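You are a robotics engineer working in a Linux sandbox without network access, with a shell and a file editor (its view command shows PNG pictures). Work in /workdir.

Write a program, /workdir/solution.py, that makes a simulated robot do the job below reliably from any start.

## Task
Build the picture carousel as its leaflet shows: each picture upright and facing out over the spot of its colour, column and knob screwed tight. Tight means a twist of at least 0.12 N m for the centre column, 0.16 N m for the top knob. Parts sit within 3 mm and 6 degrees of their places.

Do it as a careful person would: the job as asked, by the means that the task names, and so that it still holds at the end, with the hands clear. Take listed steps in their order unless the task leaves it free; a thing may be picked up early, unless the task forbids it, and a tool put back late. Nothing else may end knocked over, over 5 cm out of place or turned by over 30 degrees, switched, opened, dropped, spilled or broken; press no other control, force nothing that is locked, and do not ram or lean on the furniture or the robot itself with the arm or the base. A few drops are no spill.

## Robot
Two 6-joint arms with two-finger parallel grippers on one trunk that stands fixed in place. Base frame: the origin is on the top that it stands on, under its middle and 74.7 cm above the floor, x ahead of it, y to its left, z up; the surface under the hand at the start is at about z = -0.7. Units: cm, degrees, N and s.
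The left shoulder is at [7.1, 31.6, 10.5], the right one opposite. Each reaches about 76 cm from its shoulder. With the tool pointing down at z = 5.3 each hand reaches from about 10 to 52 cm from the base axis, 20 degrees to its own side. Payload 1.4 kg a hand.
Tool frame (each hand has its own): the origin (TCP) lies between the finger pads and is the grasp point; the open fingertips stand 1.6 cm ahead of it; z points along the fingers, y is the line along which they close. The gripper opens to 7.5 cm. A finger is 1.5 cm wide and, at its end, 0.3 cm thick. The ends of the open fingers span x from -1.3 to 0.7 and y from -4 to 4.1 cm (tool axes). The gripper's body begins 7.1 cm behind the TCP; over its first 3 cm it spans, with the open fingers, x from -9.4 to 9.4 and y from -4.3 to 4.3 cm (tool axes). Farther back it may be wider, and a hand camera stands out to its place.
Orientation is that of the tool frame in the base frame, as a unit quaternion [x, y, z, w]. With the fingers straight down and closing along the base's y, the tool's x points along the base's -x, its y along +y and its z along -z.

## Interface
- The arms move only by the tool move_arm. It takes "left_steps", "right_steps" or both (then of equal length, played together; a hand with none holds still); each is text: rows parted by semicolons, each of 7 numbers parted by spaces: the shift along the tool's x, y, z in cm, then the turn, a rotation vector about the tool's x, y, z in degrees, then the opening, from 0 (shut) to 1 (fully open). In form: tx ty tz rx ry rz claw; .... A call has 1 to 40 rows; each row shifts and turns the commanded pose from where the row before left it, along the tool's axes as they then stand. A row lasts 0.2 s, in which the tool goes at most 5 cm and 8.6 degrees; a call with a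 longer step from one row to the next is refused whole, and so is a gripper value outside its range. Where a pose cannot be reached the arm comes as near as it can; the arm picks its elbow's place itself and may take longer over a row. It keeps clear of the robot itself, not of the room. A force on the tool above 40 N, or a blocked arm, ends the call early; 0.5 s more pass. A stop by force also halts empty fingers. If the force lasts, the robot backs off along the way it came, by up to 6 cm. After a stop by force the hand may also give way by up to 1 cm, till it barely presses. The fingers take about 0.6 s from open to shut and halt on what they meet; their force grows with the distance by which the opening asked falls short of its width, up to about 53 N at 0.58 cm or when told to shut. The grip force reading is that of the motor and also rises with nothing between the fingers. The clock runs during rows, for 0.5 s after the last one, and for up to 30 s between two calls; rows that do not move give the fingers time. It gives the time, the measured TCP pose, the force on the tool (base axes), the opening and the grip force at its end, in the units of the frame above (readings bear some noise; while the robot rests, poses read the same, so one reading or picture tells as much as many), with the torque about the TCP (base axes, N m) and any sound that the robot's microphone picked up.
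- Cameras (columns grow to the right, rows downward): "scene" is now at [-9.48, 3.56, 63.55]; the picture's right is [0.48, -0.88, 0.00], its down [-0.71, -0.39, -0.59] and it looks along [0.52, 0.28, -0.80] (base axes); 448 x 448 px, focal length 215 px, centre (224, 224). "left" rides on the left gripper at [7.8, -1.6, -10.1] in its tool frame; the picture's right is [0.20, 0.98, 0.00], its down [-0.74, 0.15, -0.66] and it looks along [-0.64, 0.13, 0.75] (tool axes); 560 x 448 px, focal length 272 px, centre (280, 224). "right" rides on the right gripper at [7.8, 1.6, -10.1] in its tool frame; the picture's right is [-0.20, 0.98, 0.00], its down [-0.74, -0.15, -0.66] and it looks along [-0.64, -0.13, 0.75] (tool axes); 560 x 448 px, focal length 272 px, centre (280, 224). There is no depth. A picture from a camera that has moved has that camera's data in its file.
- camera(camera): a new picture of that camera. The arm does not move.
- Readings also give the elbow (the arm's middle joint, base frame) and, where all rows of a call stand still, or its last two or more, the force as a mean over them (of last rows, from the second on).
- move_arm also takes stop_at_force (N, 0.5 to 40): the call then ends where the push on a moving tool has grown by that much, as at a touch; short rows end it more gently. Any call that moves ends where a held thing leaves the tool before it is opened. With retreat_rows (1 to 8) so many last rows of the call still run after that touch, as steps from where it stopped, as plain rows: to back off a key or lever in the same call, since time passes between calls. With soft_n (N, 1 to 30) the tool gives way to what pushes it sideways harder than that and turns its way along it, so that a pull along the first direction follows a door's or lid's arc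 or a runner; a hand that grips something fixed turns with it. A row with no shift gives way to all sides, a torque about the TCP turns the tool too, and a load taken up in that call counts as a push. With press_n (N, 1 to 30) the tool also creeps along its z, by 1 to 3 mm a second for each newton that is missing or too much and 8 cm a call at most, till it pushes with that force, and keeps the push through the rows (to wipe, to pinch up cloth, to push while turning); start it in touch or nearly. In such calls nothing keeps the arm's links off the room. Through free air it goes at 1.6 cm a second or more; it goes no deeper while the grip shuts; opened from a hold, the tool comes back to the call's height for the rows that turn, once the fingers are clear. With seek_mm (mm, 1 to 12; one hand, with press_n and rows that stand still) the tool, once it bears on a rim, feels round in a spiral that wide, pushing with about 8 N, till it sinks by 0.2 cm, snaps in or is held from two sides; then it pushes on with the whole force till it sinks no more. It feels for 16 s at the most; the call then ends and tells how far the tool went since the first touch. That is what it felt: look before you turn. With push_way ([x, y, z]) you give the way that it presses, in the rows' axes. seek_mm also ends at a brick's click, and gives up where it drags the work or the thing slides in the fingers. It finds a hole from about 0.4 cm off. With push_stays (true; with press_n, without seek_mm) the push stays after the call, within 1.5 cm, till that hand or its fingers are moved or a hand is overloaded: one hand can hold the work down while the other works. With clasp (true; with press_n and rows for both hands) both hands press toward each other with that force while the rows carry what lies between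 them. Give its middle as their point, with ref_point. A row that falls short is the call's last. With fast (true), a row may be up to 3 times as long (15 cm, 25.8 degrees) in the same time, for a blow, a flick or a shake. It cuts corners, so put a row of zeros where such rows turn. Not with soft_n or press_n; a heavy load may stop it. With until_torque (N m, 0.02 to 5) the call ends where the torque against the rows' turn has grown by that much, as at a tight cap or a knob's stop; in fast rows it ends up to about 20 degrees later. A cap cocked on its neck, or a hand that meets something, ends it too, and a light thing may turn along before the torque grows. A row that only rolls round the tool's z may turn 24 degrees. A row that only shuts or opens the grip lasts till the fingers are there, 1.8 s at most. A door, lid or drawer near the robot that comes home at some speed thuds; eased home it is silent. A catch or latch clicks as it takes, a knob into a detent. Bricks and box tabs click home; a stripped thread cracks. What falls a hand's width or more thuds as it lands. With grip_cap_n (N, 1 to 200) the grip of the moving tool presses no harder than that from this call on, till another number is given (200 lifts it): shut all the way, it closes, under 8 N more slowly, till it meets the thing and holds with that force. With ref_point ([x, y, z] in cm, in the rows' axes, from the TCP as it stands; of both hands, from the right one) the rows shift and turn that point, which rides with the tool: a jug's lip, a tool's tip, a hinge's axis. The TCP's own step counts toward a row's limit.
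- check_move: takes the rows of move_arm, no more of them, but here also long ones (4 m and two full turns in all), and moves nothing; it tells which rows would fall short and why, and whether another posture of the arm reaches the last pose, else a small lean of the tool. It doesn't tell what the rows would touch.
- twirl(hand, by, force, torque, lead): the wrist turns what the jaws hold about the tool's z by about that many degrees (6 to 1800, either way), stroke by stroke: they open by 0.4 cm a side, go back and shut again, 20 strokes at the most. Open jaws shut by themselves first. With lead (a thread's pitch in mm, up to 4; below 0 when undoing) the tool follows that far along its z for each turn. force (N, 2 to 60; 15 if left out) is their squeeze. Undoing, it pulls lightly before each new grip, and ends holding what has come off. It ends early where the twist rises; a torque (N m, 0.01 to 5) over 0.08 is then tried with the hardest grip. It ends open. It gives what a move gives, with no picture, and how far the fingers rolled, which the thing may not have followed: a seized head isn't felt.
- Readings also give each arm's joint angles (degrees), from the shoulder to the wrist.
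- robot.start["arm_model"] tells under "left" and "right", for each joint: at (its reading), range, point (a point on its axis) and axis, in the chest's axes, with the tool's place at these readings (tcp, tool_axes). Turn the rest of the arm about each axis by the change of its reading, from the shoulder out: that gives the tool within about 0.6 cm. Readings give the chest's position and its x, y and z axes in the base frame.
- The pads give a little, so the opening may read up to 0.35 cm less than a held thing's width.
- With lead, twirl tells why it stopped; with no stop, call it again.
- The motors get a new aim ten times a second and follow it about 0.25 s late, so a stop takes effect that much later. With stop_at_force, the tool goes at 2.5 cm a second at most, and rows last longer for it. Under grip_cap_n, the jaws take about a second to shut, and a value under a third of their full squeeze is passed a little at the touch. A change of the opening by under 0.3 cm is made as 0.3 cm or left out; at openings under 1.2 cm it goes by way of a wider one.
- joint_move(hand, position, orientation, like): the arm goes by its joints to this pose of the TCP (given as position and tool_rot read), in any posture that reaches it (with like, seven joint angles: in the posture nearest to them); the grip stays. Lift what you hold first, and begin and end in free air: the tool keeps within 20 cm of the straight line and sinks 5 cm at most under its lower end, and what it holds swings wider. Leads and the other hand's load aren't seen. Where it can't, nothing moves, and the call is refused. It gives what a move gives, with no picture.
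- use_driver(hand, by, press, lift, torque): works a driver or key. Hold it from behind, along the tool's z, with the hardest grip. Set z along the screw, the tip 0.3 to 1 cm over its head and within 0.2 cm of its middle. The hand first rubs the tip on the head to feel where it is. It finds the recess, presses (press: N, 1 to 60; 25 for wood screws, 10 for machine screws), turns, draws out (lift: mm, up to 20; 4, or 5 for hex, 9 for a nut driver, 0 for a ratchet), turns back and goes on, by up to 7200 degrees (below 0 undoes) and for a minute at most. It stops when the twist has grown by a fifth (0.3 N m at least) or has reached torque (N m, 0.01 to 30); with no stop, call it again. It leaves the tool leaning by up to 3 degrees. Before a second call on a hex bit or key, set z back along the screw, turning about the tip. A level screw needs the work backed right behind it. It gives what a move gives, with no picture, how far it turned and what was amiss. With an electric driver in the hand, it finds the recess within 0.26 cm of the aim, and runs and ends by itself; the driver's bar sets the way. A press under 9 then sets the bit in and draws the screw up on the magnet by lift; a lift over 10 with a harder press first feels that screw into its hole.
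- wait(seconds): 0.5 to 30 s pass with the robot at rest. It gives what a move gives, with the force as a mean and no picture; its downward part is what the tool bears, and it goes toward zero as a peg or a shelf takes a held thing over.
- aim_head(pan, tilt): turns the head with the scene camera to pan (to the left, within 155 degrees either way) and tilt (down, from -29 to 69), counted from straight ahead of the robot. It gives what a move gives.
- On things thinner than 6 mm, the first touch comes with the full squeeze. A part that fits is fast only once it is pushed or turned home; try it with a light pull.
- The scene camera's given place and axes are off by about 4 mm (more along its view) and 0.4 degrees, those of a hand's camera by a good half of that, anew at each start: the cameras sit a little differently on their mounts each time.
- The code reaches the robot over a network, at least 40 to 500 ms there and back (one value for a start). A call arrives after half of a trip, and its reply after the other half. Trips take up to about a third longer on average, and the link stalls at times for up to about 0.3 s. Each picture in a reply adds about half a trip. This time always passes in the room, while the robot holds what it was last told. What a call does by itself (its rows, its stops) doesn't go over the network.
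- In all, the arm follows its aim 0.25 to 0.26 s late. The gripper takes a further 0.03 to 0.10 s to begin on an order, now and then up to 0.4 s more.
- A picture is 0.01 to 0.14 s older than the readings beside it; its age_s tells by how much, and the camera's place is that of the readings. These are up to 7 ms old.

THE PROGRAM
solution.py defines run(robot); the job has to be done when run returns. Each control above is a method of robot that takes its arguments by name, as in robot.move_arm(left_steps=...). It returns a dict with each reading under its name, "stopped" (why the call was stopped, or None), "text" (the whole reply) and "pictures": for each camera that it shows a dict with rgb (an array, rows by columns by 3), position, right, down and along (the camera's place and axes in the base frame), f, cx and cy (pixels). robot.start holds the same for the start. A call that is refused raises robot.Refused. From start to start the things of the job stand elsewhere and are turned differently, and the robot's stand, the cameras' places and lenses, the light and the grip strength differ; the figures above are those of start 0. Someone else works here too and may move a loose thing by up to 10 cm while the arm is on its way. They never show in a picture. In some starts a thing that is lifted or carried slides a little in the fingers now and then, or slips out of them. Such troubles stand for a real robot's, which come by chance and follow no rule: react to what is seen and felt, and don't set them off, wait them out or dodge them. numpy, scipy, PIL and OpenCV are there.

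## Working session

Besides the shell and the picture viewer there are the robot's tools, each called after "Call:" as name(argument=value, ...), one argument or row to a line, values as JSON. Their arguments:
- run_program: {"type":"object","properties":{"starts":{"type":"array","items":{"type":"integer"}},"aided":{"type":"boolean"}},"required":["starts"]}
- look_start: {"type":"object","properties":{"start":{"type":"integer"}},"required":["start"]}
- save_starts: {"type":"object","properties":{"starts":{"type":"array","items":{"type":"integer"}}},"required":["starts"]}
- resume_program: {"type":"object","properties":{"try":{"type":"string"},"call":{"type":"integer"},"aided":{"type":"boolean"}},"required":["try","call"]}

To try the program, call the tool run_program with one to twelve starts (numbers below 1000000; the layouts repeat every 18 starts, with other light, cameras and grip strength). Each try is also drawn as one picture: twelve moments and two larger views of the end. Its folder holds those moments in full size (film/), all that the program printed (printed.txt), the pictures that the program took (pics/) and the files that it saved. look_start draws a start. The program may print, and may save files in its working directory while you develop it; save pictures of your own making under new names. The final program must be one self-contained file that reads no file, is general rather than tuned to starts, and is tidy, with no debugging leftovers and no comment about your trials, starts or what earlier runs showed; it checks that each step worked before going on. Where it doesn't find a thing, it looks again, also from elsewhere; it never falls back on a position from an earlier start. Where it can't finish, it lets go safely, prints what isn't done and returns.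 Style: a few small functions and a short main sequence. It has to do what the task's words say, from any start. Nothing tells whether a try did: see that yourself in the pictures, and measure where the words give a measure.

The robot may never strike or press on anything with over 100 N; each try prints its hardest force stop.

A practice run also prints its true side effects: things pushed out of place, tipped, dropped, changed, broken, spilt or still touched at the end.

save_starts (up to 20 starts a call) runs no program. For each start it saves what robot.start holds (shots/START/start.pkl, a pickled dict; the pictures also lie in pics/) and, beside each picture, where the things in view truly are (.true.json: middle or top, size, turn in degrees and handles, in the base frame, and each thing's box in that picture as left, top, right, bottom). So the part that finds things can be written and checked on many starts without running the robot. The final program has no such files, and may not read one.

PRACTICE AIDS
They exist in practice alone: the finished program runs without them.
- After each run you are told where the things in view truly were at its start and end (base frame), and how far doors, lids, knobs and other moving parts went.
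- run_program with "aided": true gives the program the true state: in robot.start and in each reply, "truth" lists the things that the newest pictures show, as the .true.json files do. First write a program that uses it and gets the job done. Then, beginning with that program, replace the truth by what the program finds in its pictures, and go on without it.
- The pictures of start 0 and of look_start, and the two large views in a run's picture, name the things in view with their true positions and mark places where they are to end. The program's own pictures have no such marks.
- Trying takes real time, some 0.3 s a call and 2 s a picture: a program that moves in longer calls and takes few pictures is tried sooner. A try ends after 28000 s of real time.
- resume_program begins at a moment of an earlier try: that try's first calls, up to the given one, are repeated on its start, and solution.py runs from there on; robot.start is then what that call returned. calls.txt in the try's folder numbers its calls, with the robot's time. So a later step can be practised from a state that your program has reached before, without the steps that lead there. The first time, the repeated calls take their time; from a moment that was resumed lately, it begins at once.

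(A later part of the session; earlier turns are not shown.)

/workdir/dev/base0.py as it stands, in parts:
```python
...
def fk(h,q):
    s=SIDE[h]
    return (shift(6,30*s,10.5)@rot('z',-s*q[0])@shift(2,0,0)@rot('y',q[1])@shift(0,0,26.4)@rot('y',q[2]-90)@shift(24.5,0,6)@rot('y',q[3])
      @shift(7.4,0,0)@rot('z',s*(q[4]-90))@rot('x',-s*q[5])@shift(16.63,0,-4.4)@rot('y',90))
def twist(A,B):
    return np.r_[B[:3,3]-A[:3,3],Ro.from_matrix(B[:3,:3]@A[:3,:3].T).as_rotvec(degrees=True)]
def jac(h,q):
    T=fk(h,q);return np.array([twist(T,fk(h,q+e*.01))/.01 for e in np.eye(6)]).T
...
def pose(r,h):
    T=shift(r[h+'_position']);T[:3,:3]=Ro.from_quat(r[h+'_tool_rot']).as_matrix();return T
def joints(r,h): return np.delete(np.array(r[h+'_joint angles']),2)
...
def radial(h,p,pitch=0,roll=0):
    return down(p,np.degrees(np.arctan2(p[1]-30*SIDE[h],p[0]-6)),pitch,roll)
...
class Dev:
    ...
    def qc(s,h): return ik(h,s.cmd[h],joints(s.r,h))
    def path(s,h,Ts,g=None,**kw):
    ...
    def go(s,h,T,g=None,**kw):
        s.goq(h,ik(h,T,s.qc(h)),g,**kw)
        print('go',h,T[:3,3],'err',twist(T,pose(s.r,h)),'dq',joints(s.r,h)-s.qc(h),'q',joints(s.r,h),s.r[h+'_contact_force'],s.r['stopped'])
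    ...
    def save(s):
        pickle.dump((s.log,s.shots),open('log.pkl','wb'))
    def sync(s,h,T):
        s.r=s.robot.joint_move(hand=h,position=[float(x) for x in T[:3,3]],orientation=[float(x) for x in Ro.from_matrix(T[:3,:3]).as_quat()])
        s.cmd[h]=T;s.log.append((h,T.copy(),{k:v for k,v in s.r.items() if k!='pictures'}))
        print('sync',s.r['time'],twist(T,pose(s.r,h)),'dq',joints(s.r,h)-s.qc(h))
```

Call:
run_program(
  starts=[0,1,18],
)

```text
start 0: the program ran to its end; ended at 121 s after 101 calls; force stops 0; side effects: none; picture: runs/005_start0/film.png
truly, at the start (base frame, cm): carousel foot middle [24.4, 12.1, 0.8], turned 128.0 degrees; turntable middle [25.5, 34.0, 1.6], turned -18.0 degrees; grooved post middle [46.2, 37.8, 5.1], turned -63.0 degrees; grooved post middle [46.0, 33.0, 5.1], turned -63.0 degrees; grooved post middle [45.7, 28.2, 5.1], turned -63.0 degrees; grooved post middle [51.0, 37.5, 5.1], turned -63.0 degrees; grooved post middle [50.8, 32.7, 5.1], turned -63.0 degrees; grooved post middle [50.5, 27.9, 5.1], turned -63.0 degrees; small red picture middle [30.3, -10.6, 4.0], turned -93.0 degrees; small yellow picture middle [24.6, -1.4, 4.0], turned -93.0 degrees; small green picture middle [37.0, -2.2, 4.0], turned -93.0 degrees; small blue picture middle [24.1, -10.2, 4.0], turned -93.0 degrees; small orange picture middle [36.5, -10.9, 4.0], turned -93.0 degrees; small purple picture middle [30.8, -1.8, 4.0], turned -93.0 degrees; carousel roof middle [23.9, 55.6, 0.2], turned -70.0 degrees; brass collar middle [45.0, -2.3, 0.2], turned 91.0 degrees
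truly, at the end (base frame, cm): carousel foot middle [24.4, 12.1, 0.8], turned 128.0 degrees; turntable middle [25.5, 34.0, 1.6], turned -18.0 degrees; grooved post middle [46.2, 37.8, 5.1], turned -63.0 degrees; grooved post middle [46.0, 33.0, 5.1], turned -63.0 degrees; grooved post middle [45.7, 28.2, 5.1], turned -63.0 degrees; grooved post middle [51.0, 37.5, 5.1], turned -63.0 degrees; grooved post middle [50.8, 32.7, 5.1], turned -63.0 degrees; grooved post middle [50.5, 27.9, 5.1], turned -63.0 degrees; small red picture middle [30.3, -10.6, 4.0], turned -93.0 degrees; small yellow picture middle [24.6, -1.4, 4.0], turned -93.0 degrees; small green picture middle [37.0, -2.2, 4.0], turned -93.0 degrees; small blue picture middle [24.1, -10.2, 4.0], turned -93.0 degrees; small orange picture middle [36.5, -10.9, 4.0], turned -93.0 degrees; small purple picture middle [30.8, -1.8, 4.0], turned -93.0 degrees; carousel roof middle [23.9, 55.6, 0.2], turned -70.0 degrees; brass collar middle [45.0, -2.3, 0.2], turned 91.0 degrees
07, -0.03] 0.72
  4.2 107.2 cmd [0.79 1.31 1.31 1.58 1.05 1.05] q [ 0.36 -0.25  0.88  0.27  0.4   0.2 ] dq [-0.43 -1.56 -0.44 -1.3  -0.65 -0.85] [49.56, 10.0, 15.66] [-0.32, 0.62, 1.27] [-0.03, -0.05, -0.03] 0.77
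  4.4 108.4 cmd [0.82 1.38 1.38 1.65 1.1  1.1 ] q [0.36 0.15 0.88 0.77 0.4  0.2 ] dq [-0.47 -1.22 -0.5  -0.88 -0.7  -0.9 ] [49.4, 10.06, 15.22] [-0.98, 1.03, 0.48] [0.03, -0.01, -0.06] 0.68
  4.6 109.6 cmd [0.86 1.44 1.44 1.73 1.15 1.15] q [0.36 0.15 0.88 0.77 0.4  0.2 ] dq [-0.51 -1.29 -0.56 -0.95 -0.75 -0.95] [49.4, 10.06, 15.2] [0.24, 0.23, 1.32] [-0.03, -0.06, -0.06] 0.66
  4.8 110.7 cmd [0.9 1.5 1.5 1.8 1.2 1.2] q [0.36 0.15 0.88 0.77 0.4  0.2 ] dq [-0.54 -1.35 -0.62 -1.03 -0.8  -1.  ] [49.41, 10.08, 15.17] [-0.18, 0.82, 1.11] [-0.04, -0.04, -0.04] 0.66
  5.0 111.9 cmd [0.94 1.56 1.56 1.88 1.25 1.25] q [0.46 0.15 1.58 0.77 0.5  0.2 ] dq [-0.48 -1.41  0.01 -1.1  -0.75 -1.05] [49.19, 10.15, 14.8] [0.58, 0.35, 2.06] [-0.05, 0.02, -0.05] 0.63
  5.2 113.1 cmd [0.98 1.62 1.62 1.95 1.3  1.3 ] q [0.36 0.25 1.58 0.77 0.5  0.7 ] dq [-0.62 -1.37 -0.05 -1.18 -0.8  -0.6 ] [49.18, 10.13, 14.75] [-1.53, 1.03, 0.34] [-0.03, -0.06, -0.06] 0.77
  5.4 114.3 cmd [1.01 1.69 1.69 2.02 1.35 1.35] q [0.36 0.65 1.58 1.27 0.6  0.7 ] dq [-0.66 -1.04 -0.11 -0.75 -0.75 -0.65] [49.02, 10.19, 14.33] [-2.36, 2.01, -0.85] [-0.01, -0.04, -0.09] 0.63
  5.6 115.5 cmd [1.05 1.75 1.75 2.1  1.4  1.4 ] q [0.46 0.65 1.58 1.27 0.6  0.7 ] dq [-0.59 -1.1  -0.17 -0.83 -0.8  -0.7 ] [49.02, 10.19, 14.33] [-1.29, 1.56, 0.0] [-0.02, -0.05, -0.04] 0.66
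  5.8 116.6 cmd [1.09 1.81 1.81 2.18 1.45 1.45] q [0.46 0.65 1.58 1.27 0.8  0.7 ] dq [-0.63 -1.16 -0.24 -0.9  -0.65 -0.75] [49.02, 10.19, 14.32] [-2.04, 1.52, -0.28] [-0.03, -0.04, -0.07] 0.63
  6.0 117.8 cmd [1.12 1.88 1.88 2.25 1.5  1.5 ] q [0.56 0.65 1.58 1.27 0.8  0.8 ] dq [-0.57 -1.22 -0.3  -0.98 -0.7  -0.7 ] [49.01, 10.14, 14.33] [-0.83, 1.24, 0.69] [-0.01, -0.02, -0.05] 0.6
  6.0 119.0 cmd [1.12 1.88 1.88 2.25 1.5  1.5 ] q [0.56 0.65 1.58 1.27 0.8  0.8 ] dq [-0.57 -1.22 -0.3  -0.98 -0.7  -0.7 ] [49.01, 10.14, 14.33] [-0.65, 0.86, 0.72] [0.02, -0.02, -0.06] 0.68
  6.0 120.2 cmd [1.12 1.88 1.88 2.25 1.5  1.5 ] q [0.56 0.65 1.58 1.27 0.8  0.8 ] dq [-0.57 -1.22 -0.3  -0.98 -0.7  -0.7 ] [49.01, 10.14, 14.33] [-0.75, 0.66, 0.59] [-0.08, -0.04, -0.04] 0.57
  6.0 121.4 cmd [1.12 1.88 1.88 2.25 1.5  1.5 ] q [0.56 0.65 1.58 1.27 0.8  0.8 ] dq [-0.57 -1.22 -0.3  -0.98 -0.7  -0.7 ] [49.01, 10.14, 14.33] [-0.65, 1.05, 0.63] [0.0, -0.05, -0.03] 0.62

start 1: the program ran to its end; ended at 140 s after 101 calls; force stops 0; side effects: none; picture: runs/005_start1/film.png
truly, at the start (base frame, cm): carousel foot middle [35.1, 10.1, 1.1], turned -65.0 degrees; nylon glide middle [44.6, -7.9, 0.6], turned 85.0 degrees; nylon glide middle [44.3, -11.5, 0.6], turned 85.0 degrees; turntable middle [30.6, 32.6, 1.9], turned -10.0 degrees; grooved post middle [47.9, 31.2, 5.4], turned -66.0 degrees; grooved post middle [47.3, 26.5, 5.4], turned -66.0 degrees; grooved post middle [46.8, 21.7, 5.4], turned -66.0 degrees; grooved post middle [52.6, 30.7, 5.4], turned -66.0 degrees; grooved post middle [52.1, 25.9, 5.4], turned -66.0 degrees; grooved post middle [51.6, 21.2, 5.4], turned -66.0 degrees; small red picture middle [29.3, -16.2, 4.4], turned -96.0 degrees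; small yellow picture middle [24.2, -6.7, 4.4], turned -96.0 degrees; small green picture middle [36.5, -8.1, 4.4], turned -96.0 degrees; small blue picture middle [23.2, -15.5, 4.4], turned -96.0 degrees; small orange picture middle [35.5, -16.9, 4.4], turned -96.0 degrees; small purple picture middle [30.3, -7.4, 4.4], turned -96.0 degrees
truly, at the end (base frame, cm): carousel foot middle [35.1, 10.1, 1.1], turned -65.0 degrees; nylon glide middle [44.6, -7.9, 0.6], turned 85.0 degrees; nylon glide middle [44.3, -11.5, 0.6], turned 85.0 degrees; turntable middle [30.6, 32.6, 1.9], turned -10.0 degrees; grooved post middle [47.9, 31.2, 5.4], turned -66.0 degrees; grooved post middle [47.3, 26.5, 5.4], turned -66.0 degrees; grooved post middle [46.8, 21.7, 5.4], turned -66.0 degrees; grooved post middle [52.6, 30.7, 5.4], turned -66.0 degrees; grooved post middle [52.1, 25.9, 5.4], turned -66.0 degrees; grooved post middle [51.6, 21.2, 5.4], turned -66.0 degrees; small red picture middle [29.3, -16.2, 4.4], turned -96.0 degrees; small yellow picture middle [24.2, -6.7, 4.4], turned -96.0 degrees; small green picture middle [36.5, -8.1, 4.4], turned -96.0 degrees; small blue picture middle [23.2, -15.5, 4.4], turned -96.0 degrees; small orange picture middle [35.5, -16.9, 4.4], turned -96.0 degrees; small purple picture middle [30.3, -7.4, 4.4], turned -96.0 degrees
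6, 1.14] [-0.02, -0.03, -0.06] 0.75
  4.2 123.5 cmd [0.79 1.31 1.31 1.58 1.05 1.05] q [0.46 0.25 1.08 0.97 0.4  0.2 ] dq [-0.33 -1.06 -0.24 -0.6  -0.65 -0.85] [49.24, 10.04, 14.98] [-1.25, 1.13, -0.19] [-0.04, 0.0, -0.04] 0.76
  4.4 124.8 cmd [0.82 1.38 1.38 1.65 1.1  1.1 ] q [0.46 0.25 1.08 0.97 0.4  0.2 ] dq [-0.37 -1.12 -0.3  -0.68 -0.7  -0.9 ] [49.24, 10.04, 14.98] [0.16, 0.53, 0.77] [-0.01, -0.05, -0.05] 0.78
  4.6 126.2 cmd [0.86 1.44 1.44 1.73 1.15 1.15] q [0.46 0.25 1.08 0.97 0.5  0.6 ] dq [-0.41 -1.19 -0.36 -0.75 -0.65 -0.55] [49.23, 10.03, 14.98] [0.21, 0.4, 1.21] [0.01, 0.02, -0.03] 0.87
  4.8 127.6 cmd [0.9 1.5 1.5 1.8 1.2 1.2] q [0.76 0.25 1.08 0.97 0.7  0.6 ] dq [-0.14 -1.25 -0.42 -0.83 -0.5  -0.6 ] [49.19, 9.92, 14.96] [-0.65, 1.25, 0.72] [-0.06, -0.05, -0.06] 0.71
  5.0 129.0 cmd [0.94 1.56 1.56 1.88 1.25 1.25] q [0.76 0.25 1.08 0.97 0.8  0.6 ] dq [-0.18 -1.31 -0.49 -0.9  -0.45 -0.65] [49.18, 9.91, 14.96] [0.13, 0.39, 1.05] [0.0, -0.06, -0.06] 0.69
  5.2 130.3 cmd [0.98 1.62 1.62 1.95 1.3  1.3 ] q [0.76 0.25 1.08 1.07 0.7  0.6 ] dq [-0.22 -1.37 -0.55 -0.88 -0.6  -0.7 ] [49.15, 9.92, 14.94] [-0.64, 0.51, 1.11] [0.0, -0.04, -0.06] 0.71
  5.4 131.7 cmd [1.01 1.69 1.69 2.02 1.35 1.35] q [0.76 0.25 1.28 1.07 0.7  0.6 ] dq [-0.26 -1.44 -0.41 -0.95 -0.65 -0.75] [49.05, 9.94, 14.81] [0.09, 0.31, 1.42] [-0.03, -0.03, -0.03] 0.71
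  5.6 133.1 cmd [1.05 1.75 1.75 2.1  1.4  1.4 ] q [0.76 0.35 1.28 1.07 0.7  0.6 ] dq [-0.29 -1.4  -0.47 -1.03 -0.7  -0.8 ] [49.05, 9.96, 14.74] [-0.62, 0.55, 0.93] [-0.08, -0.07, -0.03] 0.84
  5.8 134.5 cmd [1.09 1.81 1.81 2.18 1.45 1.45] q [0.76 0.55 1.38 1.17 0.7  0.6 ] dq [-0.33 -1.26 -0.44 -1.   -0.75 -0.85] [49.0, 9.97, 14.57] [-0.16, 0.53, 0.97] [-0.05, -0.04, -0.04] 0.74
  6.0 135.8 cmd [1.12 1.88 1.88 2.25 1.5  1.5 ] q [0.76 0.85 1.38 1.57 0.9  1.  ] dq [-0.37 -1.02 -0.5  -0.68 -0.6  -0.5 ] [48.9, 10.01, 14.25] [-0.82, 1.19, 0.49] [-0.06, -0.06, -0.05] 0.69
  6.0 137.2 cmd [1.12 1.88 1.88 2.25 1.5  1.5 ] q [0.76 0.85 1.38 1.57 0.9  1.  ] dq [-0.37 -1.02 -0.5  -0.68 -0.6  -0.5 ] [48.9, 10.02, 14.25] [-1.26, 0.96, 0.19] [-0.02, -0.05, -0.04] 0.78
  6.0 138.6 cmd [1.12 1.88 1.88 2.25 1.5  1.5 ] q [0.76 0.85 1.38 1.57 0.9  1.  ] dq [-0.37 -1.02 -0.5  -0.68 -0.6  -0.5 ] [48.9, 10.02, 14.25] [-1.01, 1.31, 0.14] [-0.03, -0.04, -0.02] 0.8
  6.0 140.0 cmd [1.12 1.88 1.88 2.25 1.5  1.5 ] q [0.76 0.85 1.38 1.57 0.9  1.  ] dq [-0.37 -1.02 -0.5  -0.68 -0.6  -0.5 ] [48.9, 10.02, 14.25] [-1.11, 1.3, 0.46] [-0.01, -0.02, -0.07] 0.7

start 18: the program ran to its end; ended at 144 s after 101 calls; force stops 0; side effects: none; picture: runs/005_start18/film.png
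truly, at the start (base frame, cm): carousel foot middle [24.4, 12.1, 0.6], turned 128.0 degrees; turntable middle [25.5, 34.0, 1.4], turned -18.0 degrees; grooved post middle [46.2, 37.8, 4.9], turned -63.0 degrees; grooved post middle [46.0, 33.0, 4.9], turned -63.0 degrees; grooved post middle [45.7, 28.2, 4.9], turned -63.0 degrees; grooved post middle [51.0, 37.5, 4.9], turned -63.0 degrees; grooved post middle [50.8, 32.7, 4.9], turned -63.0 degrees; grooved post middle [50.5, 27.9, 4.9], turned -63.0 degrees; small red picture middle [30.3, -10.6, 3.9], turned -93.0 degrees; small yellow picture middle [24.6, -1.4, 3.9], turned -93.0 degrees; small green picture middle [37.0, -2.2, 3.9], turned -93.0 degrees; small blue picture middle [24.1, -10.2, 3.9], turned -93.0 degrees; small orange picture middle [36.5, -10.9, 3.9], turned -93.0 degrees; small purple picture middle [30.8, -1.8, 3.9], turned -93.0 degrees; carousel roof middle [23.9, 55.6, 0.1], turned -70.0 degrees; centre column middle [49.7, 43.0, 4.3], turned -86.0 degrees
truly, at the end (base frame, cm): carousel foot middle [24.4, 12.1, 0.6], turned 128.0 degrees; turntable middle [25.5, 34.0, 1.4], turned -18.0 degrees; grooved post middle [46.2, 37.8, 4.9], turned -63.0 degrees; grooved post middle [46.0, 33.0, 4.9], turned -63.0 degrees; grooved post middle [45.7, 28.2, 4.9], turned -63.0 degrees; grooved post middle [51.0, 37.5, 4.9], turned -63.0 degrees; grooved post middle [50.8, 32.7, 4.9], turned -63.0 degrees; grooved post middle [50.5, 27.9, 4.9], turned -63.0 degrees; small red picture middle [30.3, -10.6, 3.9], turned -93.0 degrees; small yellow picture middle [24.6, -1.4, 3.9], turned -93.0 degrees; small green picture middle [37.0, -2.2, 3.9], turned -93.0 degrees; small blue picture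 middle [24.1, -10.2, 3.9], turned -93.0 degrees; small orange picture middle [36.5, -10.9, 3.9], turned -93.0 degrees; small purple picture middle [30.8, -1.8, 3.9], turned -93.0 degrees; carousel roof middle [23.9, 55.6, 0.1], turned -70.0 degrees; centre column middle [49.7, 43.0, 4.3], turned -86.0 degrees
 -0.1, -0.06] 0.83
  4.2 127.2 cmd [0.79 1.31 1.31 1.58 1.05 1.05] q [ 0.36 -0.05  0.48  0.77  0.5   0.2 ] dq [-0.43 -1.36 -0.84 -0.8  -0.55 -0.85] [49.56, 10.07, 15.62] [-0.16, 1.02, 1.07] [-0.06, -0.03, -0.05] 0.79
  4.4 128.7 cmd [0.82 1.38 1.38 1.65 1.1  1.1 ] q [0.36 0.05 0.68 0.77 0.5  0.2 ] dq [-0.47 -1.32 -0.7  -0.88 -0.6  -0.9 ] [49.49, 10.07, 15.43] [0.2, 0.57, 1.25] [-0.02, -0.01, -0.05] 0.89
  4.6 130.1 cmd [0.86 1.44 1.44 1.73 1.15 1.15] q [0.36 0.05 1.18 0.77 0.5  0.2 ] dq [-0.51 -1.39 -0.26 -0.95 -0.65 -0.95] [49.34, 10.15, 15.12] [0.48, 0.55, 1.69] [-0.02, 0.0, -0.07] 0.74
  4.8 131.5 cmd [0.9 1.5 1.5 1.8 1.2 1.2] q [0.36 0.05 1.38 0.77 0.5  0.2 ] dq [-0.54 -1.45 -0.12 -1.03 -0.7  -1.  ] [49.26, 10.15, 15.01] [-0.01, 0.36, 1.33] [-0.03, -0.03, -0.04] 0.77
  5.0 132.9 cmd [0.94 1.56 1.56 1.88 1.25 1.25] q [0.36 0.05 1.38 0.77 0.5  0.2 ] dq [-0.58 -1.51 -0.19 -1.1  -0.75 -1.05] [49.26, 10.14, 15.01] [-0.06, 0.63, 1.1] [-0.03, -0.02, -0.09] 0.75
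  5.2 134.3 cmd [0.98 1.62 1.62 1.95 1.3  1.3 ] q [0.36 0.65 1.38 1.37 0.5  0.3 ] dq [-0.62 -0.97 -0.25 -0.58 -0.8  -1.  ] [49.06, 10.17, 14.47] [-2.18, 1.85, -0.34] [-0.03, -0.06, -0.04] 0.73
  5.4 135.7 cmd [1.01 1.69 1.69 2.02 1.35 1.35] q [0.36 0.65 1.38 1.37 0.5  0.3 ] dq [-0.66 -1.04 -0.31 -0.65 -0.85 -1.05] [49.06, 10.17, 14.47] [-0.74, 0.69, 0.15] [0.01, -0.02, -0.07] 0.82
  5.6 137.1 cmd [1.05 1.75 1.75 2.1  1.4  1.4 ] q [0.46 0.55 1.48 1.37 0.5  0.3 ] dq [-0.59 -1.2  -0.27 -0.73 -0.9  -1.1 ] [48.99, 10.17, 14.4] [0.4, 0.62, 1.64] [0.03, -0.02, -0.07] 0.75
  5.8 138.5 cmd [1.09 1.81 1.81 2.18 1.45 1.45] q [0.76 0.75 1.48 1.47 1.   0.8 ] dq [-0.33 -1.06 -0.34 -0.7  -0.45 -0.65] [48.89, 10.08, 14.26] [-1.63, 0.9, -0.03] [-0.01, -0.04, 0.01] 0.78
  6.0 140.0 cmd [1.12 1.88 1.88 2.25 1.5  1.5 ] q [0.76 0.75 1.48 1.47 1.   0.8 ] dq [-0.37 -1.12 -0.4  -0.78 -0.5  -0.7 ] [48.89, 10.07, 14.26] [-0.91, 1.3, 0.51] [-0.02, -0.03, -0.05] 0.77
  6.0 141.4 cmd [1.12 1.88 1.88 2.25 1.5  1.5 ] q [0.76 0.75 1.48 1.47 1.   0.8 ] dq [-0.37 -1.12 -0.4  -0.78 -0.5  -0.7 ] [48.89, 10.07, 14.26] [-0.82, 0.94, 0.65] [-0.03, -0.04, -0.07] 0.72
  6.0 142.9 cmd [1.12 1.88 1.88 2.25 1.5  1.5 ] q [0.76 0.75 1.48 1.47 1.   0.8 ] dq [-0.37 -1.12 -0.4  -0.78 -0.5  -0.7 ] [48.89, 10.07, 14.26] [-0.92, 0.65, 0.38] [-0.01, -0.05, -0.03] 0.85
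  6.0 144.3 cmd [1.12 1.88 1.88 2.25 1.5  1.5 ] q [0.76 0.75 1.48 1.47 1.   0.8 ] dq [-0.37 -1.12 -0.4  -0.78 -0.5  -0.7 ] [48.89, 10.07, 14.26] [-0.67, 0.7, 0.46] [0.0, -0.05, -0.04] 0.74
```

```bash
cd /workdir; ls runs; grep -v -E "^(right|chest|head)" runs/005_start0/printed.txt | cut -c1-220 | awk 'NR<62'; ls -l --time-style=full-iso runs/00[567]*/{solution.py,log.pkl}
```

```text
002_start1
003_start0
004_start0
005_start0
005_start1
005_start18
go left [25. 45. 20.] err [-0.49  0.28  0.08 -0.01  1.15 -0.78] dq [-0.81  0.5  -0.65  1.15  0.2  -1.8 ] q [-39.1 -12.3  97.8  75.5  90.2  -1.8] [0.8, 2.4, 2.3] None
sync 4.3 [-0.26 -0.01  0.7  -0.76 -0.39  0.61] dq [-0.14 -0.96 -0.66  0.92 -0.4   0.5 ]
time: 4.3
left_position: [31.74, 19.99, 15.7]
left_tool_rot: [0.175, 0.975, -0.029, 0.133]
left_contact_force: [0.6, 0.1, 1.8]
left_torque: [-0.03, 0.05, 0.02]
left_finger_gap: 7.5
left_grip_force: 0.1
left_joint angles: [20.9, -3.6, 0.0, 100.1, 67.8, 89.6, 0.5]
left_elbow: [6.29, 29.9, 36.9]
  1.0 5.5 cmd [0.19 0.31 0.31 0.38 0.25 0.25] q [-0.04 -0.76 -0.26  0.82 -0.5   0.5 ] dq [-0.23 -1.08 -0.57  0.45 -0.75  0.25] [31.65, 19.98, 15.44] [-0.03, 0.14, 1.66] [-0.02, 0.07, 0.03] 0.72
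  2.0 6.7 cmd [0.38 0.62 0.62 0.75 0.5  0.5 ] q [ 0.06 -0.36 -0.06  0.82 -0.2   0.5 ] dq [-0.31 -0.99 -0.68  0.07 -0.7   0.  ] [31.6, 20.02, 15.15] [0.34, 0.24, 1.56] [0.01, 0.05, 0.02] 2.41
  3.0 7.9 cmd [0.56 0.94 0.94 1.12 0.75 0.75] q [ 0.06  0.34 -0.06  0.82  0.    0.6 ] dq [-0.5  -0.6  -1.   -0.3  -0.75 -0.15] [31.66, 20.03, 14.87] [0.14, 0.96, 1.26] [0.0, 0.01, -0.01] 0.71
  4.0 9.1 cmd [0.75 1.25 1.25 1.5  1.   1.  ] q [0.16 0.34 0.74 0.92 0.4  0.6 ] dq [-0.59 -0.91 -0.51 -0.58 -0.6  -0.4 ] [31.38, 20.21, 14.51] [0.4, 0.57, 1.47] [-0.08, 0.03, 0.01] 0.71
  5.0 10.2 cmd [0.94 1.56 1.56 1.88 1.25 1.25] q [0.36 0.54 0.94 0.92 0.5  0.6 ] dq [-0.58 -1.03 -0.62 -0.95 -0.75 -0.65] [31.3, 20.19, 14.33] [0.28, 0.41, 1.07] [-0.05, -0.01, -0.02] 0.74
  6.0 11.4 cmd [1.12 1.88 1.88 2.25 1.5  1.5 ] q [0.66 0.94 1.14 1.42 0.8  1.  ] dq [-0.46 -0.94 -0.73 -0.83 -0.7  -0.5 ] [31.03, 20.21, 14.04] [-0.09, 0.93, 1.13] [-0.04, -0.04, -0.07] 0.73
  7.0 12.6 cmd [1.31 2.19 2.19 2.62 1.75 1.75] q [0.96 1.14 1.54 1.62 1.2  1.2 ] dq [-0.35 -1.05 -0.65 -1.   -0.55 -0.55] [30.76, 20.27, 13.75] [0.19, 0.82, 1.04] [0.01, -0.04, -0.04] 0.81
  8.0 13.8 cmd [1.5 2.5 2.5 3.  2.  2. ] q [0.96 1.54 1.84 1.92 1.5  1.4 ] dq [-0.54 -0.96 -0.66 -1.08 -0.5  -0.6 ] [30.61, 20.38, 13.5] [0.26, 0.67, 1.37] [0.01, -0.05, -0.03] 0.7
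  7.0 15.0 cmd [1.31 2.19 2.19 2.62 1.75 1.75] q [0.96 1.54 1.84 1.92 1.4  1.3 ] dq [-0.35 -0.65 -0.35 -0.7  -0.35 -0.45] [30.61, 20.39, 13.47] [-0.69, 0.5, 0.5] [-0.07, -0.07, 0.0] 0.74
  6.0 16.1 cmd [1.12 1.88 1.88 2.25 1.5  1.5 ] q [0.86 1.54 1.84 1.92 1.4  1.3 ] dq [-0.26 -0.34 -0.03 -0.33 -0.1  -0.2 ] [30.63, 20.42, 13.49] [-0.2, 0.22, -0.17] [0.01, -0.02, 0.01] 0.72
  5.0 17.3 cmd [0.94 1.56 1.56 1.88 1.25 1.25] q [0.86 1.54 1.74 1.92 1.4  1.3 ] dq [-0.08 -0.03  0.18  0.05  0.15  0.05] [30.64, 20.41, 13.51] [-1.18, 0.62, -0.8] [0.04, -0.02, 0.04] 0.72
  4.0 18.5 cmd [0.75 1.25 1.25 1.5  1.   1.  ] q [0.96 1.54 1.74 1.92 1.4  1.3 ] dq [0.21 0.29 0.49 0.42 0.4  0.3 ] [30.65, 20.39, 13.52] [-0.52, 0.19, -0.8] [0.03, -0.02, -0.04] 0.86
  3.0 19.7 cmd [0.56 0.94 0.94 1.12 0.75 0.75] q [0.76 1.54 1.74 1.92 1.4  1.2 ] dq [0.2  0.6  0.8  0.8  0.65 0.45] [30.7, 20.45, 13.5] [-0.35, -0.13, -1.16] [0.01, 0.03, 0.03] 0.71
  2.0 20.9 cmd [0.38 0.62 0.62 0.75 0.5  0.5 ] q [0.66 1.44 1.74 1.72 1.2  1.2 ] dq [0.29 0.81 1.12 0.97 0.7  0.7 ] [30.74, 20.46, 13.53] [-0.57, -0.23, -1.77] [0.05, 0.05, 0.04] 0.7
  1.0 22.0 cmd [0.19 0.31 0.31 0.38 0.25 0.25] q [0.56 1.44 1.14 1.52 1.1  1.2 ] dq [0.37 1.12 0.83 1.15 0.85 0.95] [31.06, 20.3, 13.81] [-0.13, -0.78, -1.42] [0.02, 0.05, 0.05] 0.72
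  0.0 23.2 cmd [0. 0. 0. 0. 0. 0.] q [0.56 1.44 0.74 1.22 0.8  0.7 ] dq [0.56 1.44 0.74 1.22 0.8  0.7 ] [31.3, 20.17, 14.01] [-0.26, -0.69, -2.05] [0.08, 0.02, 0.06] 0.76
 -1.0 24.4 cmd [-0.19 -0.31 -0.31 -0.38 -0.25 -0.25] q [0.26 0.84 0.44 0.92 0.3  0.5 ] dq [0.45 1.15 0.75 1.3  0.55 0.75] [31.53, 20.12, 14.42] [-0.22, -0.9, -1.49] [0.03, 0.03, 0.03] 0.88
 -2.0 25.6 cmd [-0.38 -0.62 -0.62 -0.75 -0.5  -0.5 ] q [-0.04  0.74  0.14  0.52  0.    0.3 ] dq [0.34 1.36 0.77 1.27 0.5  0.8 ] [31.82, 20.07, 14.61] [-0.11, -0.85, -1.79] [0.03, 0.05, 0.05] 0.73
 -3.0 26.8 cmd [-0.56 -0.94 -0.94 -1.12 -0.75 -0.75] q [-0.04  0.44 -0.06 -0.08  0.1   0.2 ] dq [0.52 1.37 0.88 1.05 0.85 0.95] [32.05, 19.99, 14.85] [-0.22, -0.9, -1.71] [0.03, 0.06, 0.02] 0.69
 -4.0 27.9 cmd [-0.75 -1.25 -1.25 -1.5  -1.   -1.  ] q [-0.24 -0.26 -0.16 -0.68 -0.2  -0.2 ] dq [0.51 0.99 1.09 0.82 0.8  0.8 ] [32.35, 19.94, 15.21] [0.01, -1.0, -1.75] [0.02, 0.04, 0.04] 0.7
 -5.0 29.1 cmd [-0.94 -1.56 -1.56 -1.88 -1.25 -1.25] q [-0.44 -0.36 -0.26 -0.98 -0.6  -0.4 ] dq [0.5  1.2  1.3  0.9  0.65 0.85] [32.47, 19.91, 15.37] [-0.28, -0.74, -2.02] [0.0, 0.04, 0.03] 0.69
 -6.0 30.3 cmd [-1.12 -1.88 -1.88 -2.25 -1.5  -1.5 ] q [-0.44 -0.56 -0.96 -1.18 -0.5  -0.4 ] dq [0.69 1.31 0.92 1.07 1.   1.1 ] [32.79, 19.8, 15.73] [-0.52, -0.85, -1.45] [0.05, 0.05, 0.02] 0.8
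 -7.0 31.5 cmd [-1.31 -2.19 -2.19 -2.62 -1.75 -1.75] q [-0.44 -0.96 -1.16 -1.68 -0.7  -0.8 ] dq [0.87 1.22 1.03 0.95 1.05 0.95] [33.02, 19.69, 16.13] [-0.2, -0.93, -1.75] [0.06, 0.07, 0.07] 0.69
 -8.0 32.7 cmd [-1.5 -2.5 -2.5 -3.  -2.  -2. ] q [-0.94 -1.06 -1.76 -1.88 -1.2  -1.  ] dq [0.56 1.44 0.74 1.12 0.8  1.  ] [33.32, 19.73, 16.44] [-0.57, -0.83, -2.09] [0.03, 0.03, 0.04] 0.71
 -7.0 33.8 cmd [-1.31 -2.19 -2.19 -2.62 -1.75 -1.75] q [-0.94 -1.06 -1.66 -1.98 -1.2  -1.  ] dq [0.37 1.12 0.53 0.65 0.55 0.75] [33.33, 19.69, 16.44] [0.71, -0.98, -0.17] [0.02, 0.05, 0.03] 0.66
 -6.0 35.0 cmd [-1.12 -1.88 -1.88 -2.25 -1.5  -1.5 ] q [-0.74 -1.06 -1.66 -1.98 -1.2  -1.  ] dq [0.39 0.81 0.22 0.27 0.3  0.5 ] [33.31, 19.62, 16.44] [1.02, -0.45, -0.4] [0.02, 0.01, 0.02] 0.64
 -5.0 36.2 cmd [-0.94 -1.56 -1.56 -1.88 -1.25 -1.25] q [-0.84 -1.06 -1.66 -1.98 -1.2  -0.9 ] dq [ 0.1   0.5  -0.1  -0.1   0.05  0.35] [33.31, 19.65, 16.43] [1.41, -0.6, 1.01] [0.0, 0.02, 0.02] 0.78
 -4.0 37.4 cmd [-0.75 -1.25 -1.25 -1.5  -1.   -1.  ] q [-0.64 -1.06 -1.66 -1.98 -1.2  -0.9 ] dq [ 0.11  0.19 -0.41 -0.48 -0.2   0.1 ] [33.27, 19.57, 16.42] [1.39, -0.4, 1.34] [-0.03, 0.01, -0.03] 0.68
 -3.0 38.5 cmd [-0.56 -0.94 -0.94 -1.12 -0.75 -0.75] q [-0.64 -0.96 -1.66 -1.78 -1.2  -0.9 ] dq [-0.08 -0.03 -0.72 -0.65 -0.45 -0.15] [33.2, 19.6, 16.37] [0.13, 0.28, 0.25] [-0.04, -0.04, 0.01] 0.73
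 -2.0 39.7 cmd [-0.38 -0.62 -0.62 -0.75 -0.5  -0.5 ] q [-0.54 -0.96 -1.46 -1.78 -1.1  -0.8 ] dq [-0.16 -0.34 -0.83 -1.03 -0.6  -0.3 ] [33.15, 19.62, 16.27] [1.21, 0.36, 1.85] [-0.03, -0.03, -0.05] 0.7
 -1.0 40.9 cmd [-0.19 -0.31 -0.31 -0.38 -0.25 -0.25] q [-0.54 -0.96 -0.96 -1.48 -0.9  -0.8 ] dq [-0.35 -0.65 -0.65 -1.1  -0.65 -0.55] [32.88, 19.76, 15.98] [0.35, 0.8, 0.98] [-0.06, -0.04, -0.06] 0.71
  0.0 42.1 cmd [0. 0. 0. 0. 0. 0.] q [-0.34 -0.76 -0.96 -0.88 -0.5  -0.6 ] dq [-0.34 -0.76 -0.96 -0.88 -0.5  -0.6 ] [32.64, 19.81, 15.81] [-0.13, 1.13, 0.93] [-0.04, -0.04, -0.02] 0.84
  1.0 43.3 cmd [0.19 0.31 0.31 0.38 0.25 0.25] q [-0.34 -0.16 -0.86 -0.48 -0.5  -0.6 ] dq [-0.53 -0.48 -1.17 -0.85 -0.75 -0.85] [32.5, 19.9, 15.49] [0.48, 0.59, 1.24] [-0.09, -0.07, -0.06] 0.69
  2.0 44.5 cmd [0.38 0.62 0.62 0.75 0.5  0.5 ] q [ 0.06 -0.16 -0.36 -0.18  0.   -0.2 ] dq [-0.31 -0.79 -0.98 -0.93 -0.5  -0.7 ] [32.17, 19.9, 15.21] [0.54, 0.85, 0.89] [-0.01, -0.02, -0.06] 0.67
  3.0 45.6 cmd [0.56 0.94 0.94 1.12 0.75 0.75] q [ 0.06  0.24 -0.06  0.22 -0.1  -0.2 ] dq [-0.5  -0.7  -1.   -0.9  -0.85 -0.95] [31.93, 19.98, 14.92] [0.15, 0.63, 1.44] [-0.03, -0.05, -0.05] 0.68
  4.0 46.8 cmd [0.75 1.25 1.25 1.5  1.   1.  ] q [0.46 0.54 0.44 0.72 0.4  0.1 ] dq [-0.29 -0.71 -0.81 -0.78 -0.6  -0.9 ] [31.54, 20.08, 14.52] [0.16, 0.71, 0.88] [-0.05, -0.03, -0.07] 0.64
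  4.2 48.0 cmd [0.79 1.31 1.31 1.58 1.05 1.05] q [0.46 0.54 0.44 0.72 0.4  0.1 ] dq [-0.33 -0.78 -0.87 -0.85 -0.65 -0.95] [31.53, 20.09, 14.52] [0.07, 1.04, 1.03] [-0.05, -0.04, -0.04] 0.71
  4.4 49.2 cmd [0.82 1.38 1.38 1.65 1.1  1.1 ] q [0.46 0.54 0.44 0.72 0.4  0.2 ] dq [-0.36 -0.84 -0.93 -0.93 -0.7  -0.9 ] [31.53, 20.09, 14.52] [0.48, 1.01, 1.17] [-0.04, 0.0, -0.08] 0.66
  4.6 50.3 cmd [0.86 1.44 1.44 1.72 1.15 1.15] q [0.46 0.64 0.54 1.02 0.4  0.2 ] dq [-0.4  -0.8  -0.9  -0.7  -0.75 -0.95] [31.41, 20.1, 14.45] [0.24, 0.82, 1.36] [-0.06, -0.04, -0.05] 0.66
  4.8 51.5 cmd [0.9 1.5 1.5 1.8 1.2 1.2] q [0.46 0.64 0.74 1.02 0.4  0.2 ] dq [-0.44 -0.86 -0.76 -0.78 -0.8  -1.  ] [31.31, 20.17, 14.31] [0.78, 0.65, 1.25] [-0.02, -0.03, -0.07] 0.65
  5.0 52.7 cmd [0.94 1.56 1.56 1.88 1.25 1.25] q [0.66 0.74 0.84 1.22 0.8  0.4 ] dq [-0.28 -0.83 -0.72 -0.65 -0.45 -0.85] [31.25, 20.2, 14.29] [0.07, 0.98, 0.77] [-0.09, -0.06, -0.06] 0.65
  5.2 53.9 cmd [0.98 1.63 1.62 1.95 1.3  1.3 ] q [0.66 0.74 0.84 1.22 0.8  0.4 ] dq [-0.31 -0.89 -0.78 -0.73 -0.5  -0.9 ] [31.24, 20.2, 14.29] [0.53, 0.7, 1.36] [-0.06, -0.03, -0.05] 0.81
  5.4 55.1 cmd [1.01 1.69 1.69 2.03 1.35 1.35] q [0.66 1.24 0.84 1.42 0.8  0.5 ] dq [-0.35 -0.45 -0.85 -0.6  -0.55 -0.85] [31.16, 20.18, 14.02] [0.27, 0.8, 0.81] [-0.05, -0.04, -0.08] 0.72
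  5.6 56.2 cmd [1.05 1.75 1.75 2.1  1.4  1.4 ] q [0.76 1.24 0.84 1.42 0.8  0.6 ] dq [-0.29 -0.51 -0.91 -0.68 -0.6  -0.8 ] [31.14, 20.14, 14.02] [-0.02, 0.94, 1.0] [-0.03, -0.04, -0.02] 0.68
  5.8 57.4 cmd [1.09 1.81 1.81 2.17 1.45 1.45] q [0.76 1.24 0.84 1.52 0.8  0.7 ] dq [-0.33 -0.58 -0.97 -0.65 -0.65 -0.75] [31.14, 20.15, 14.02] [0.59, 0.47, 0.87] [-0.04, -0.03, -0.08] 0.65
  6.0 58.6 cmd [1.12 1.88 1.88 2.25 1.5  1.5 ] q [0.76 1.24 1.14 1.52 0.8  0.8 ] dq [-0.36 -0.64 -0.73 -0.73 -0.7  -0.7 ] [31.03, 20.18, 13.91] [0.86, 0.5, 1.13] [-0.06, -0.05, -0.07] 0.65
  6.0 59.8 cmd [1.12 1.88 1.88 2.25 1.5  1.5 ] q [0.76 1.24 1.14 1.52 0.8  0.8 ] dq [-0.36 -0.64 -0.73 -0.73 -0.7  -0.7 ] [31.03, 20.18, 13.91] [0.46, 0.96, 1.1] [-0.04, -0.02, -0.01] 0.75
  6.0 61.0 cmd [1.12 1.88 1.88 2.25 1.5  1.5 ] q [0.76 1.24 1.14 1.52 0.8  0.8 ] dq [-0.36 -0.64 -0.73 -0.73 -0.7  -0.7 ] [31.03, 20.18, 13.91] [0.28, 0.73, 0.71] [-0.02, -0.02, -0.04] 0.63
  6.0 62.1 cmd [1.12 1.88 1.88 2.25 1.5  1.5 ] q [0.76 1.24 1.14 1.52 0.8  0.8 ] dq [-0.36 -0.64 -0.73 -0.73 -0.7  -0.7 ] [31.03, 20.18, 13.91] [0.27, 0.54, 0.76] [-0.03, -0.04, -0.03] 0.64
sync 63.3 [-0.78  0.86 -0.29  1.16  1.51  1.1 ] dq [-0.24 -0.85  1.28  1.47  0.8   0.3 ]
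-rw-r--r-- 1 agent agent 222463 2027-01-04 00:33:48.136866098 +0000 runs/005_start0/log.pkl
-rw-r--r-- 1 agent agent   4235 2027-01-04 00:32:32.739145009 +0000 runs/005_start0/solution.py
-rw-r--r-- 1 agent agent 222678 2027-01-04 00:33:58.565813037 +0000 runs/005_start1/log.pkl
-rw-r--r-- 1 agent agent   4235 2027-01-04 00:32:33.206037613 +0000 runs/005_start1/solution.py
-rw-r--r-- 1 agent agent 222830 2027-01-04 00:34:00.693832735 +0000 runs/005_start18/log.pkl
-rw-r--r-- 1 agent agent   4235 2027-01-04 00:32:33.117829041 +0000 runs/005_start18/solution.py
```

```bash
cd /workdir && cat > dev/e3.py <<'E'
def run(robot):
    import sys
    sys.stdout=open('out.txt','w')
    d=Dev(robot);L='left';R='right'
    d.go(L,radial(L,[25,45,20],20))
    rng=np.random.default_rng(1)
    D=np.array([.5,1.05,.9,1.,.7,.75])
    d.sync(L,radial(L,[34,20,14],15))
    q0=d.qc(L)
    sg=np.array([1,1,1,-1,1,1])
    def dith(a,b,n,rep=1): return lambda q,qm:[q+D*A*(-1)**i*sg for i,A in enumerate(np.linspace(a,b,n)) for _ in range(rep)]+[q]
    def runup(back,n): return lambda q,qm:[q-sg*(back+D)]*2+[q+sg*(D*.8-back*x) for x in np.linspace(1,0,n+1)[1:]]+[q+sg*D*.8]
    S={'plain':lambda q,qm:[q+np.sign(q-qm)*D*.8]*2,'d3-.8x12':dith(3,.8,12),'d2.2-1x20':dith(2.2,1,20),'d2-1x8':dith(2,1,8),'slow1.8-.8x10':dith(1.8,.8,10,2),'run2':runup(1.5,4),'run4':runup(1.5,2)}
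    for name,f in S.items():
        E=[];t=time.time()
        for i in range(12):
            q=q0+rng.uniform(-1,1,6)
            d.path(L,[fk(L,x) for x in f(q,joints(d.r,L))])
            E.append(np.r_[joints(d.r,L)-q,twist(fk(L,q),pose(d.r,L))[:3]])
        print('%-14s'%name,'mean',np.mean(E,0),'std',np.std(E,0),round((time.time()-t)/12,2))
    d.save();sys.stdout.flush()
E
cat dev/base0.py dev/e3.py > solution.py
```

```text
(no output)
```

Call:
run_program(
  starts=[0,18],
  aided=true,
)

```text
start 0: the program crashed; ended at 16 s after 15 calls; force stops 0; side effects: none; picture: runs/006_start0/film.png
truly, at the start (base frame, cm): carousel foot middle [24.4, 12.1, 0.8], turned 128.0 degrees; turntable middle [25.5, 34.0, 1.6], turned -18.0 degrees; grooved post middle [46.2, 37.8, 5.1], turned -63.0 degrees; grooved post middle [46.0, 33.0, 5.1], turned -63.0 degrees; grooved post middle [45.7, 28.2, 5.1], turned -63.0 degrees; grooved post middle [51.0, 37.5, 5.1], turned -63.0 degrees; grooved post middle [50.8, 32.7, 5.1], turned -63.0 degrees; grooved post middle [50.5, 27.9, 5.1], turned -63.0 degrees; small red picture middle [30.3, -10.6, 4.0], turned -93.0 degrees; small yellow picture middle [24.6, -1.4, 4.0], turned -93.0 degrees; small green picture middle [37.0, -2.2, 4.0], turned -93.0 degrees; small blue picture middle [24.1, -10.2, 4.0], turned -93.0 degrees; small orange picture middle [36.5, -10.9, 4.0], turned -93.0 degrees; small purple picture middle [30.8, -1.8, 4.0], turned -93.0 degrees; carousel roof middle [23.9, 55.6, 0.2], turned -70.0 degrees; brass collar middle [45.0, -2.3, 0.2], turned 91.0 degrees
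truly, at the end (base frame, cm): carousel foot middle [24.4, 12.1, 0.8], turned 128.0 degrees; turntable middle [25.5, 34.0, 1.6], turned -18.0 degrees; grooved post middle [46.2, 37.8, 5.1], turned -63.0 degrees; grooved post middle [51.0, 37.5, 5.1], turned -63.0 degrees; small red picture middle [30.3, -10.6, 4.0], turned -93.0 degrees; small yellow picture middle [24.6, -1.4, 4.0], turned -93.0 degrees; small green picture middle [37.0, -2.2, 4.0], turned -93.0 degrees; small blue picture middle [24.1, -10.2, 4.0], turned -93.0 degrees; small orange picture middle [36.5, -10.9, 4.0], turned -93.0 degrees; small purple picture middle [30.8, -1.8, 4.0], turned -93.0 degrees; carousel roof middle [23.9, 55.6, 0.2], turned -70.0 degrees; brass collar middle [45.0, -2.3, 0.2], turned 91.0 degrees; centre column middle [49.7, 43.0, 4.5], turned -86.0 degrees; top knob middle [45.1, -6.6, 0.7], turned -89.0 degrees; red wedge middle [39.1, -23.2, 0.8], turned -3.0 degrees; long oak bar middle [33.3, -28.9, 0.3], turned -3.0 degrees
Traceback (most recent call last):
  File "solution.py", line 88, in run
    d.path(L,[fk(L,x) for x in f(q,joints(d.r,L))])
    ~~~~~~^^^^^^^^^^^^^^^^^^^^^^^^^^^^^^^^^^^^^^^^^
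  File "solution.py", line 47, in path
    s.r=s.robot.move_arm(**{h+'_steps':';'.join(rows[i:i+40])},**kw)
        ~~~~~~~~~~~~~~~~^^^^^^^^^^^^^^^^^^^^^^^^^^^^^^^^^^^^^^^^^^^^
Refused: row 2 steps farther than a row can; nothing moved

start 18: the program crashed; ended at 20 s after 15 calls; force stops 0; side effects: none; picture: runs/006_start18/film.png
truly, at the start (base frame, cm): carousel foot middle [24.4, 12.1, 0.6], turned 128.0 degrees; turntable middle [25.5, 34.0, 1.4], turned -18.0 degrees; grooved post middle [46.2, 37.8, 4.9], turned -63.0 degrees; grooved post middle [46.0, 33.0, 4.9], turned -63.0 degrees; grooved post middle [45.7, 28.2, 4.9], turned -63.0 degrees; grooved post middle [51.0, 37.5, 4.9], turned -63.0 degrees; grooved post middle [50.8, 32.7, 4.9], turned -63.0 degrees; grooved post middle [50.5, 27.9, 4.9], turned -63.0 degrees; small red picture middle [30.3, -10.6, 3.9], turned -93.0 degrees; small yellow picture middle [24.6, -1.4, 3.9], turned -93.0 degrees; small green picture middle [37.0, -2.2, 3.9], turned -93.0 degrees; small blue picture middle [24.1, -10.2, 3.9], turned -93.0 degrees; small orange picture middle [36.5, -10.9, 3.9], turned -93.0 degrees; small purple picture middle [30.8, -1.8, 3.9], turned -93.0 degrees; carousel roof middle [23.9, 55.6, 0.1], turned -70.0 degrees; centre column middle [49.7, 43.0, 4.3], turned -86.0 degrees
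truly, at the end (base frame, cm): carousel foot middle [24.4, 12.1, 0.6], turned 128.0 degrees; turntable middle [25.5, 34.0, 1.4], turned -18.0 degrees; grooved post middle [46.2, 37.8, 4.9], turned -63.0 degrees; grooved post middle [51.0, 37.5, 4.9], turned -63.0 degrees; small red picture middle [30.3, -10.6, 3.9], turned -93.0 degrees; small yellow picture middle [24.6, -1.4, 3.9], turned -93.0 degrees; small green picture middle [37.0, -2.2, 3.9], turned -93.0 degrees; small blue picture middle [24.1, -10.2, 3.9], turned -93.0 degrees; small orange picture middle [36.5, -10.9, 3.9], turned -93.0 degrees; small purple picture middle [30.8, -1.8, 3.9], turned -93.0 degrees; carousel roof middle [23.9, 55.6, 0.1], turned -70.0 degrees; centre column middle [49.7, 43.0, 4.3], turned -86.0 degrees; top knob middle [45.1, -6.6, 0.6], turned -89.0 degrees; red wedge middle [39.1, -23.2, 0.7], turned -3.0 degrees; long oak bar middle [33.3, -28.9, 0.1], turned -3.0 degrees; short oak bar middle [32.9, -34.9, 0.1], turned -3.0 degrees
Traceback (most recent call last):
  File "solution.py", line 88, in run
    d.path(L,[fk(L,x) for x in f(q,joints(d.r,L))])
    ~~~~~~^^^^^^^^^^^^^^^^^^^^^^^^^^^^^^^^^^^^^^^^^
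  File "solution.py", line 47, in path
    s.r=s.robot.move_arm(**{h+'_steps':';'.join(rows[i:i+40])},**kw)
        ~~~~~~~~~~~~~~~~^^^^^^^^^^^^^^^^^^^^^^^^^^^^^^^^^^^^^^^^^^^^
Refused: row 2 steps farther than a row can; nothing moved
```

```bash
cd /workdir && cat runs/006*/out.txt
```

```text
go left [25. 45. 20.] err [-0.49  0.33  0.07  0.13  1.08 -0.77] dq [-0.91  0.4  -0.55  0.95  0.2  -1.8 ] q [-39.2 -12.4  97.9  75.3  90.2  -1.8] [0.8, 2.3, 2.2] None
sync 4.3 [-0.21  0.04  0.71 -0.69 -0.27  0.64] dq [-0.35 -0.76 -0.79  1.15 -0.5   0.5 ]
plain          mean [-0.04  0.21 -0.01  0.06 -0.01  0.04 -0.    0.01 -0.09] std [0.14 0.32 0.22 0.22 0.17 0.21 0.11 0.09 0.11] 0.66
go left [25. 45. 20.] err [-0.32  0.29  0.1   0.22  1.02 -1.13] dq [-0.51  0.5  -0.75  0.95  0.2  -2.  ] q [-38.8 -12.3  97.7  75.3  90.2  -2. ] [0.7, 1.5, 3.1] None
sync 4.5 [-0.24  0.05  0.67 -0.77 -0.01  0.75] dq [-0.35 -0.76 -0.69  1.15 -0.5   0.6 ]
plain          mean [ 0.03  0.01  0.19  0.04  0.04  0.04 -0.08  0.03 -0.1 ] std [0.19 0.3  0.24 0.18 0.16 0.27 0.09 0.11 0.11] 0.79
```

```bash
cd /workdir && python3 - <<'E'
s=open('dev/e3.py').read()
a=s.index("    sg=np.array");b=s.index("    for name,f")
s=s[:a]+'''    s1=np.array([1,1,1,-1,-1,1]);s2=np.array([1,1,-1,1,-1,1]);s3=np.array([1,1,-1,1,1,1])
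    print(jac(L,q0))
    def dith(sg,a,b,n,rep=1): return lambda q,qm:[q]+[q+D*A*(-1)**i*sg for i,A in enumerate(np.linspace(a,b,n)) for _ in range(rep)]+[q]
    def runup(sg,back,n): return lambda q,qm:[q]+[q-sg*(back+D)]*2+[q+sg*(D*.8-back*x) for x in np.linspace(1,0,n+1)[1:]]+[q+sg*D*.8]
    S={'s2 2.2-.8x12':dith(s2,2.2,.8,12),'s3 2.2-.8x12':dith(s3,2.2,.8,12),'s3 3-.8x12':dith(s3,3,.8,12),'s1 1.8-.8x12':dith(s1,1.8,.8,12),'s3 slow':dith(s3,1.7,.7,8,2),'run2':runup(s1,1.5,4),'run4':runup(s1,1.5,2),'run2 s3':runup(s3,1.5,4)}
'''+s[b:]
open('dev/e3.py','w').write(s)
E
cat dev/base0.py dev/e3.py > solution.py
```

```text
(no output)
```

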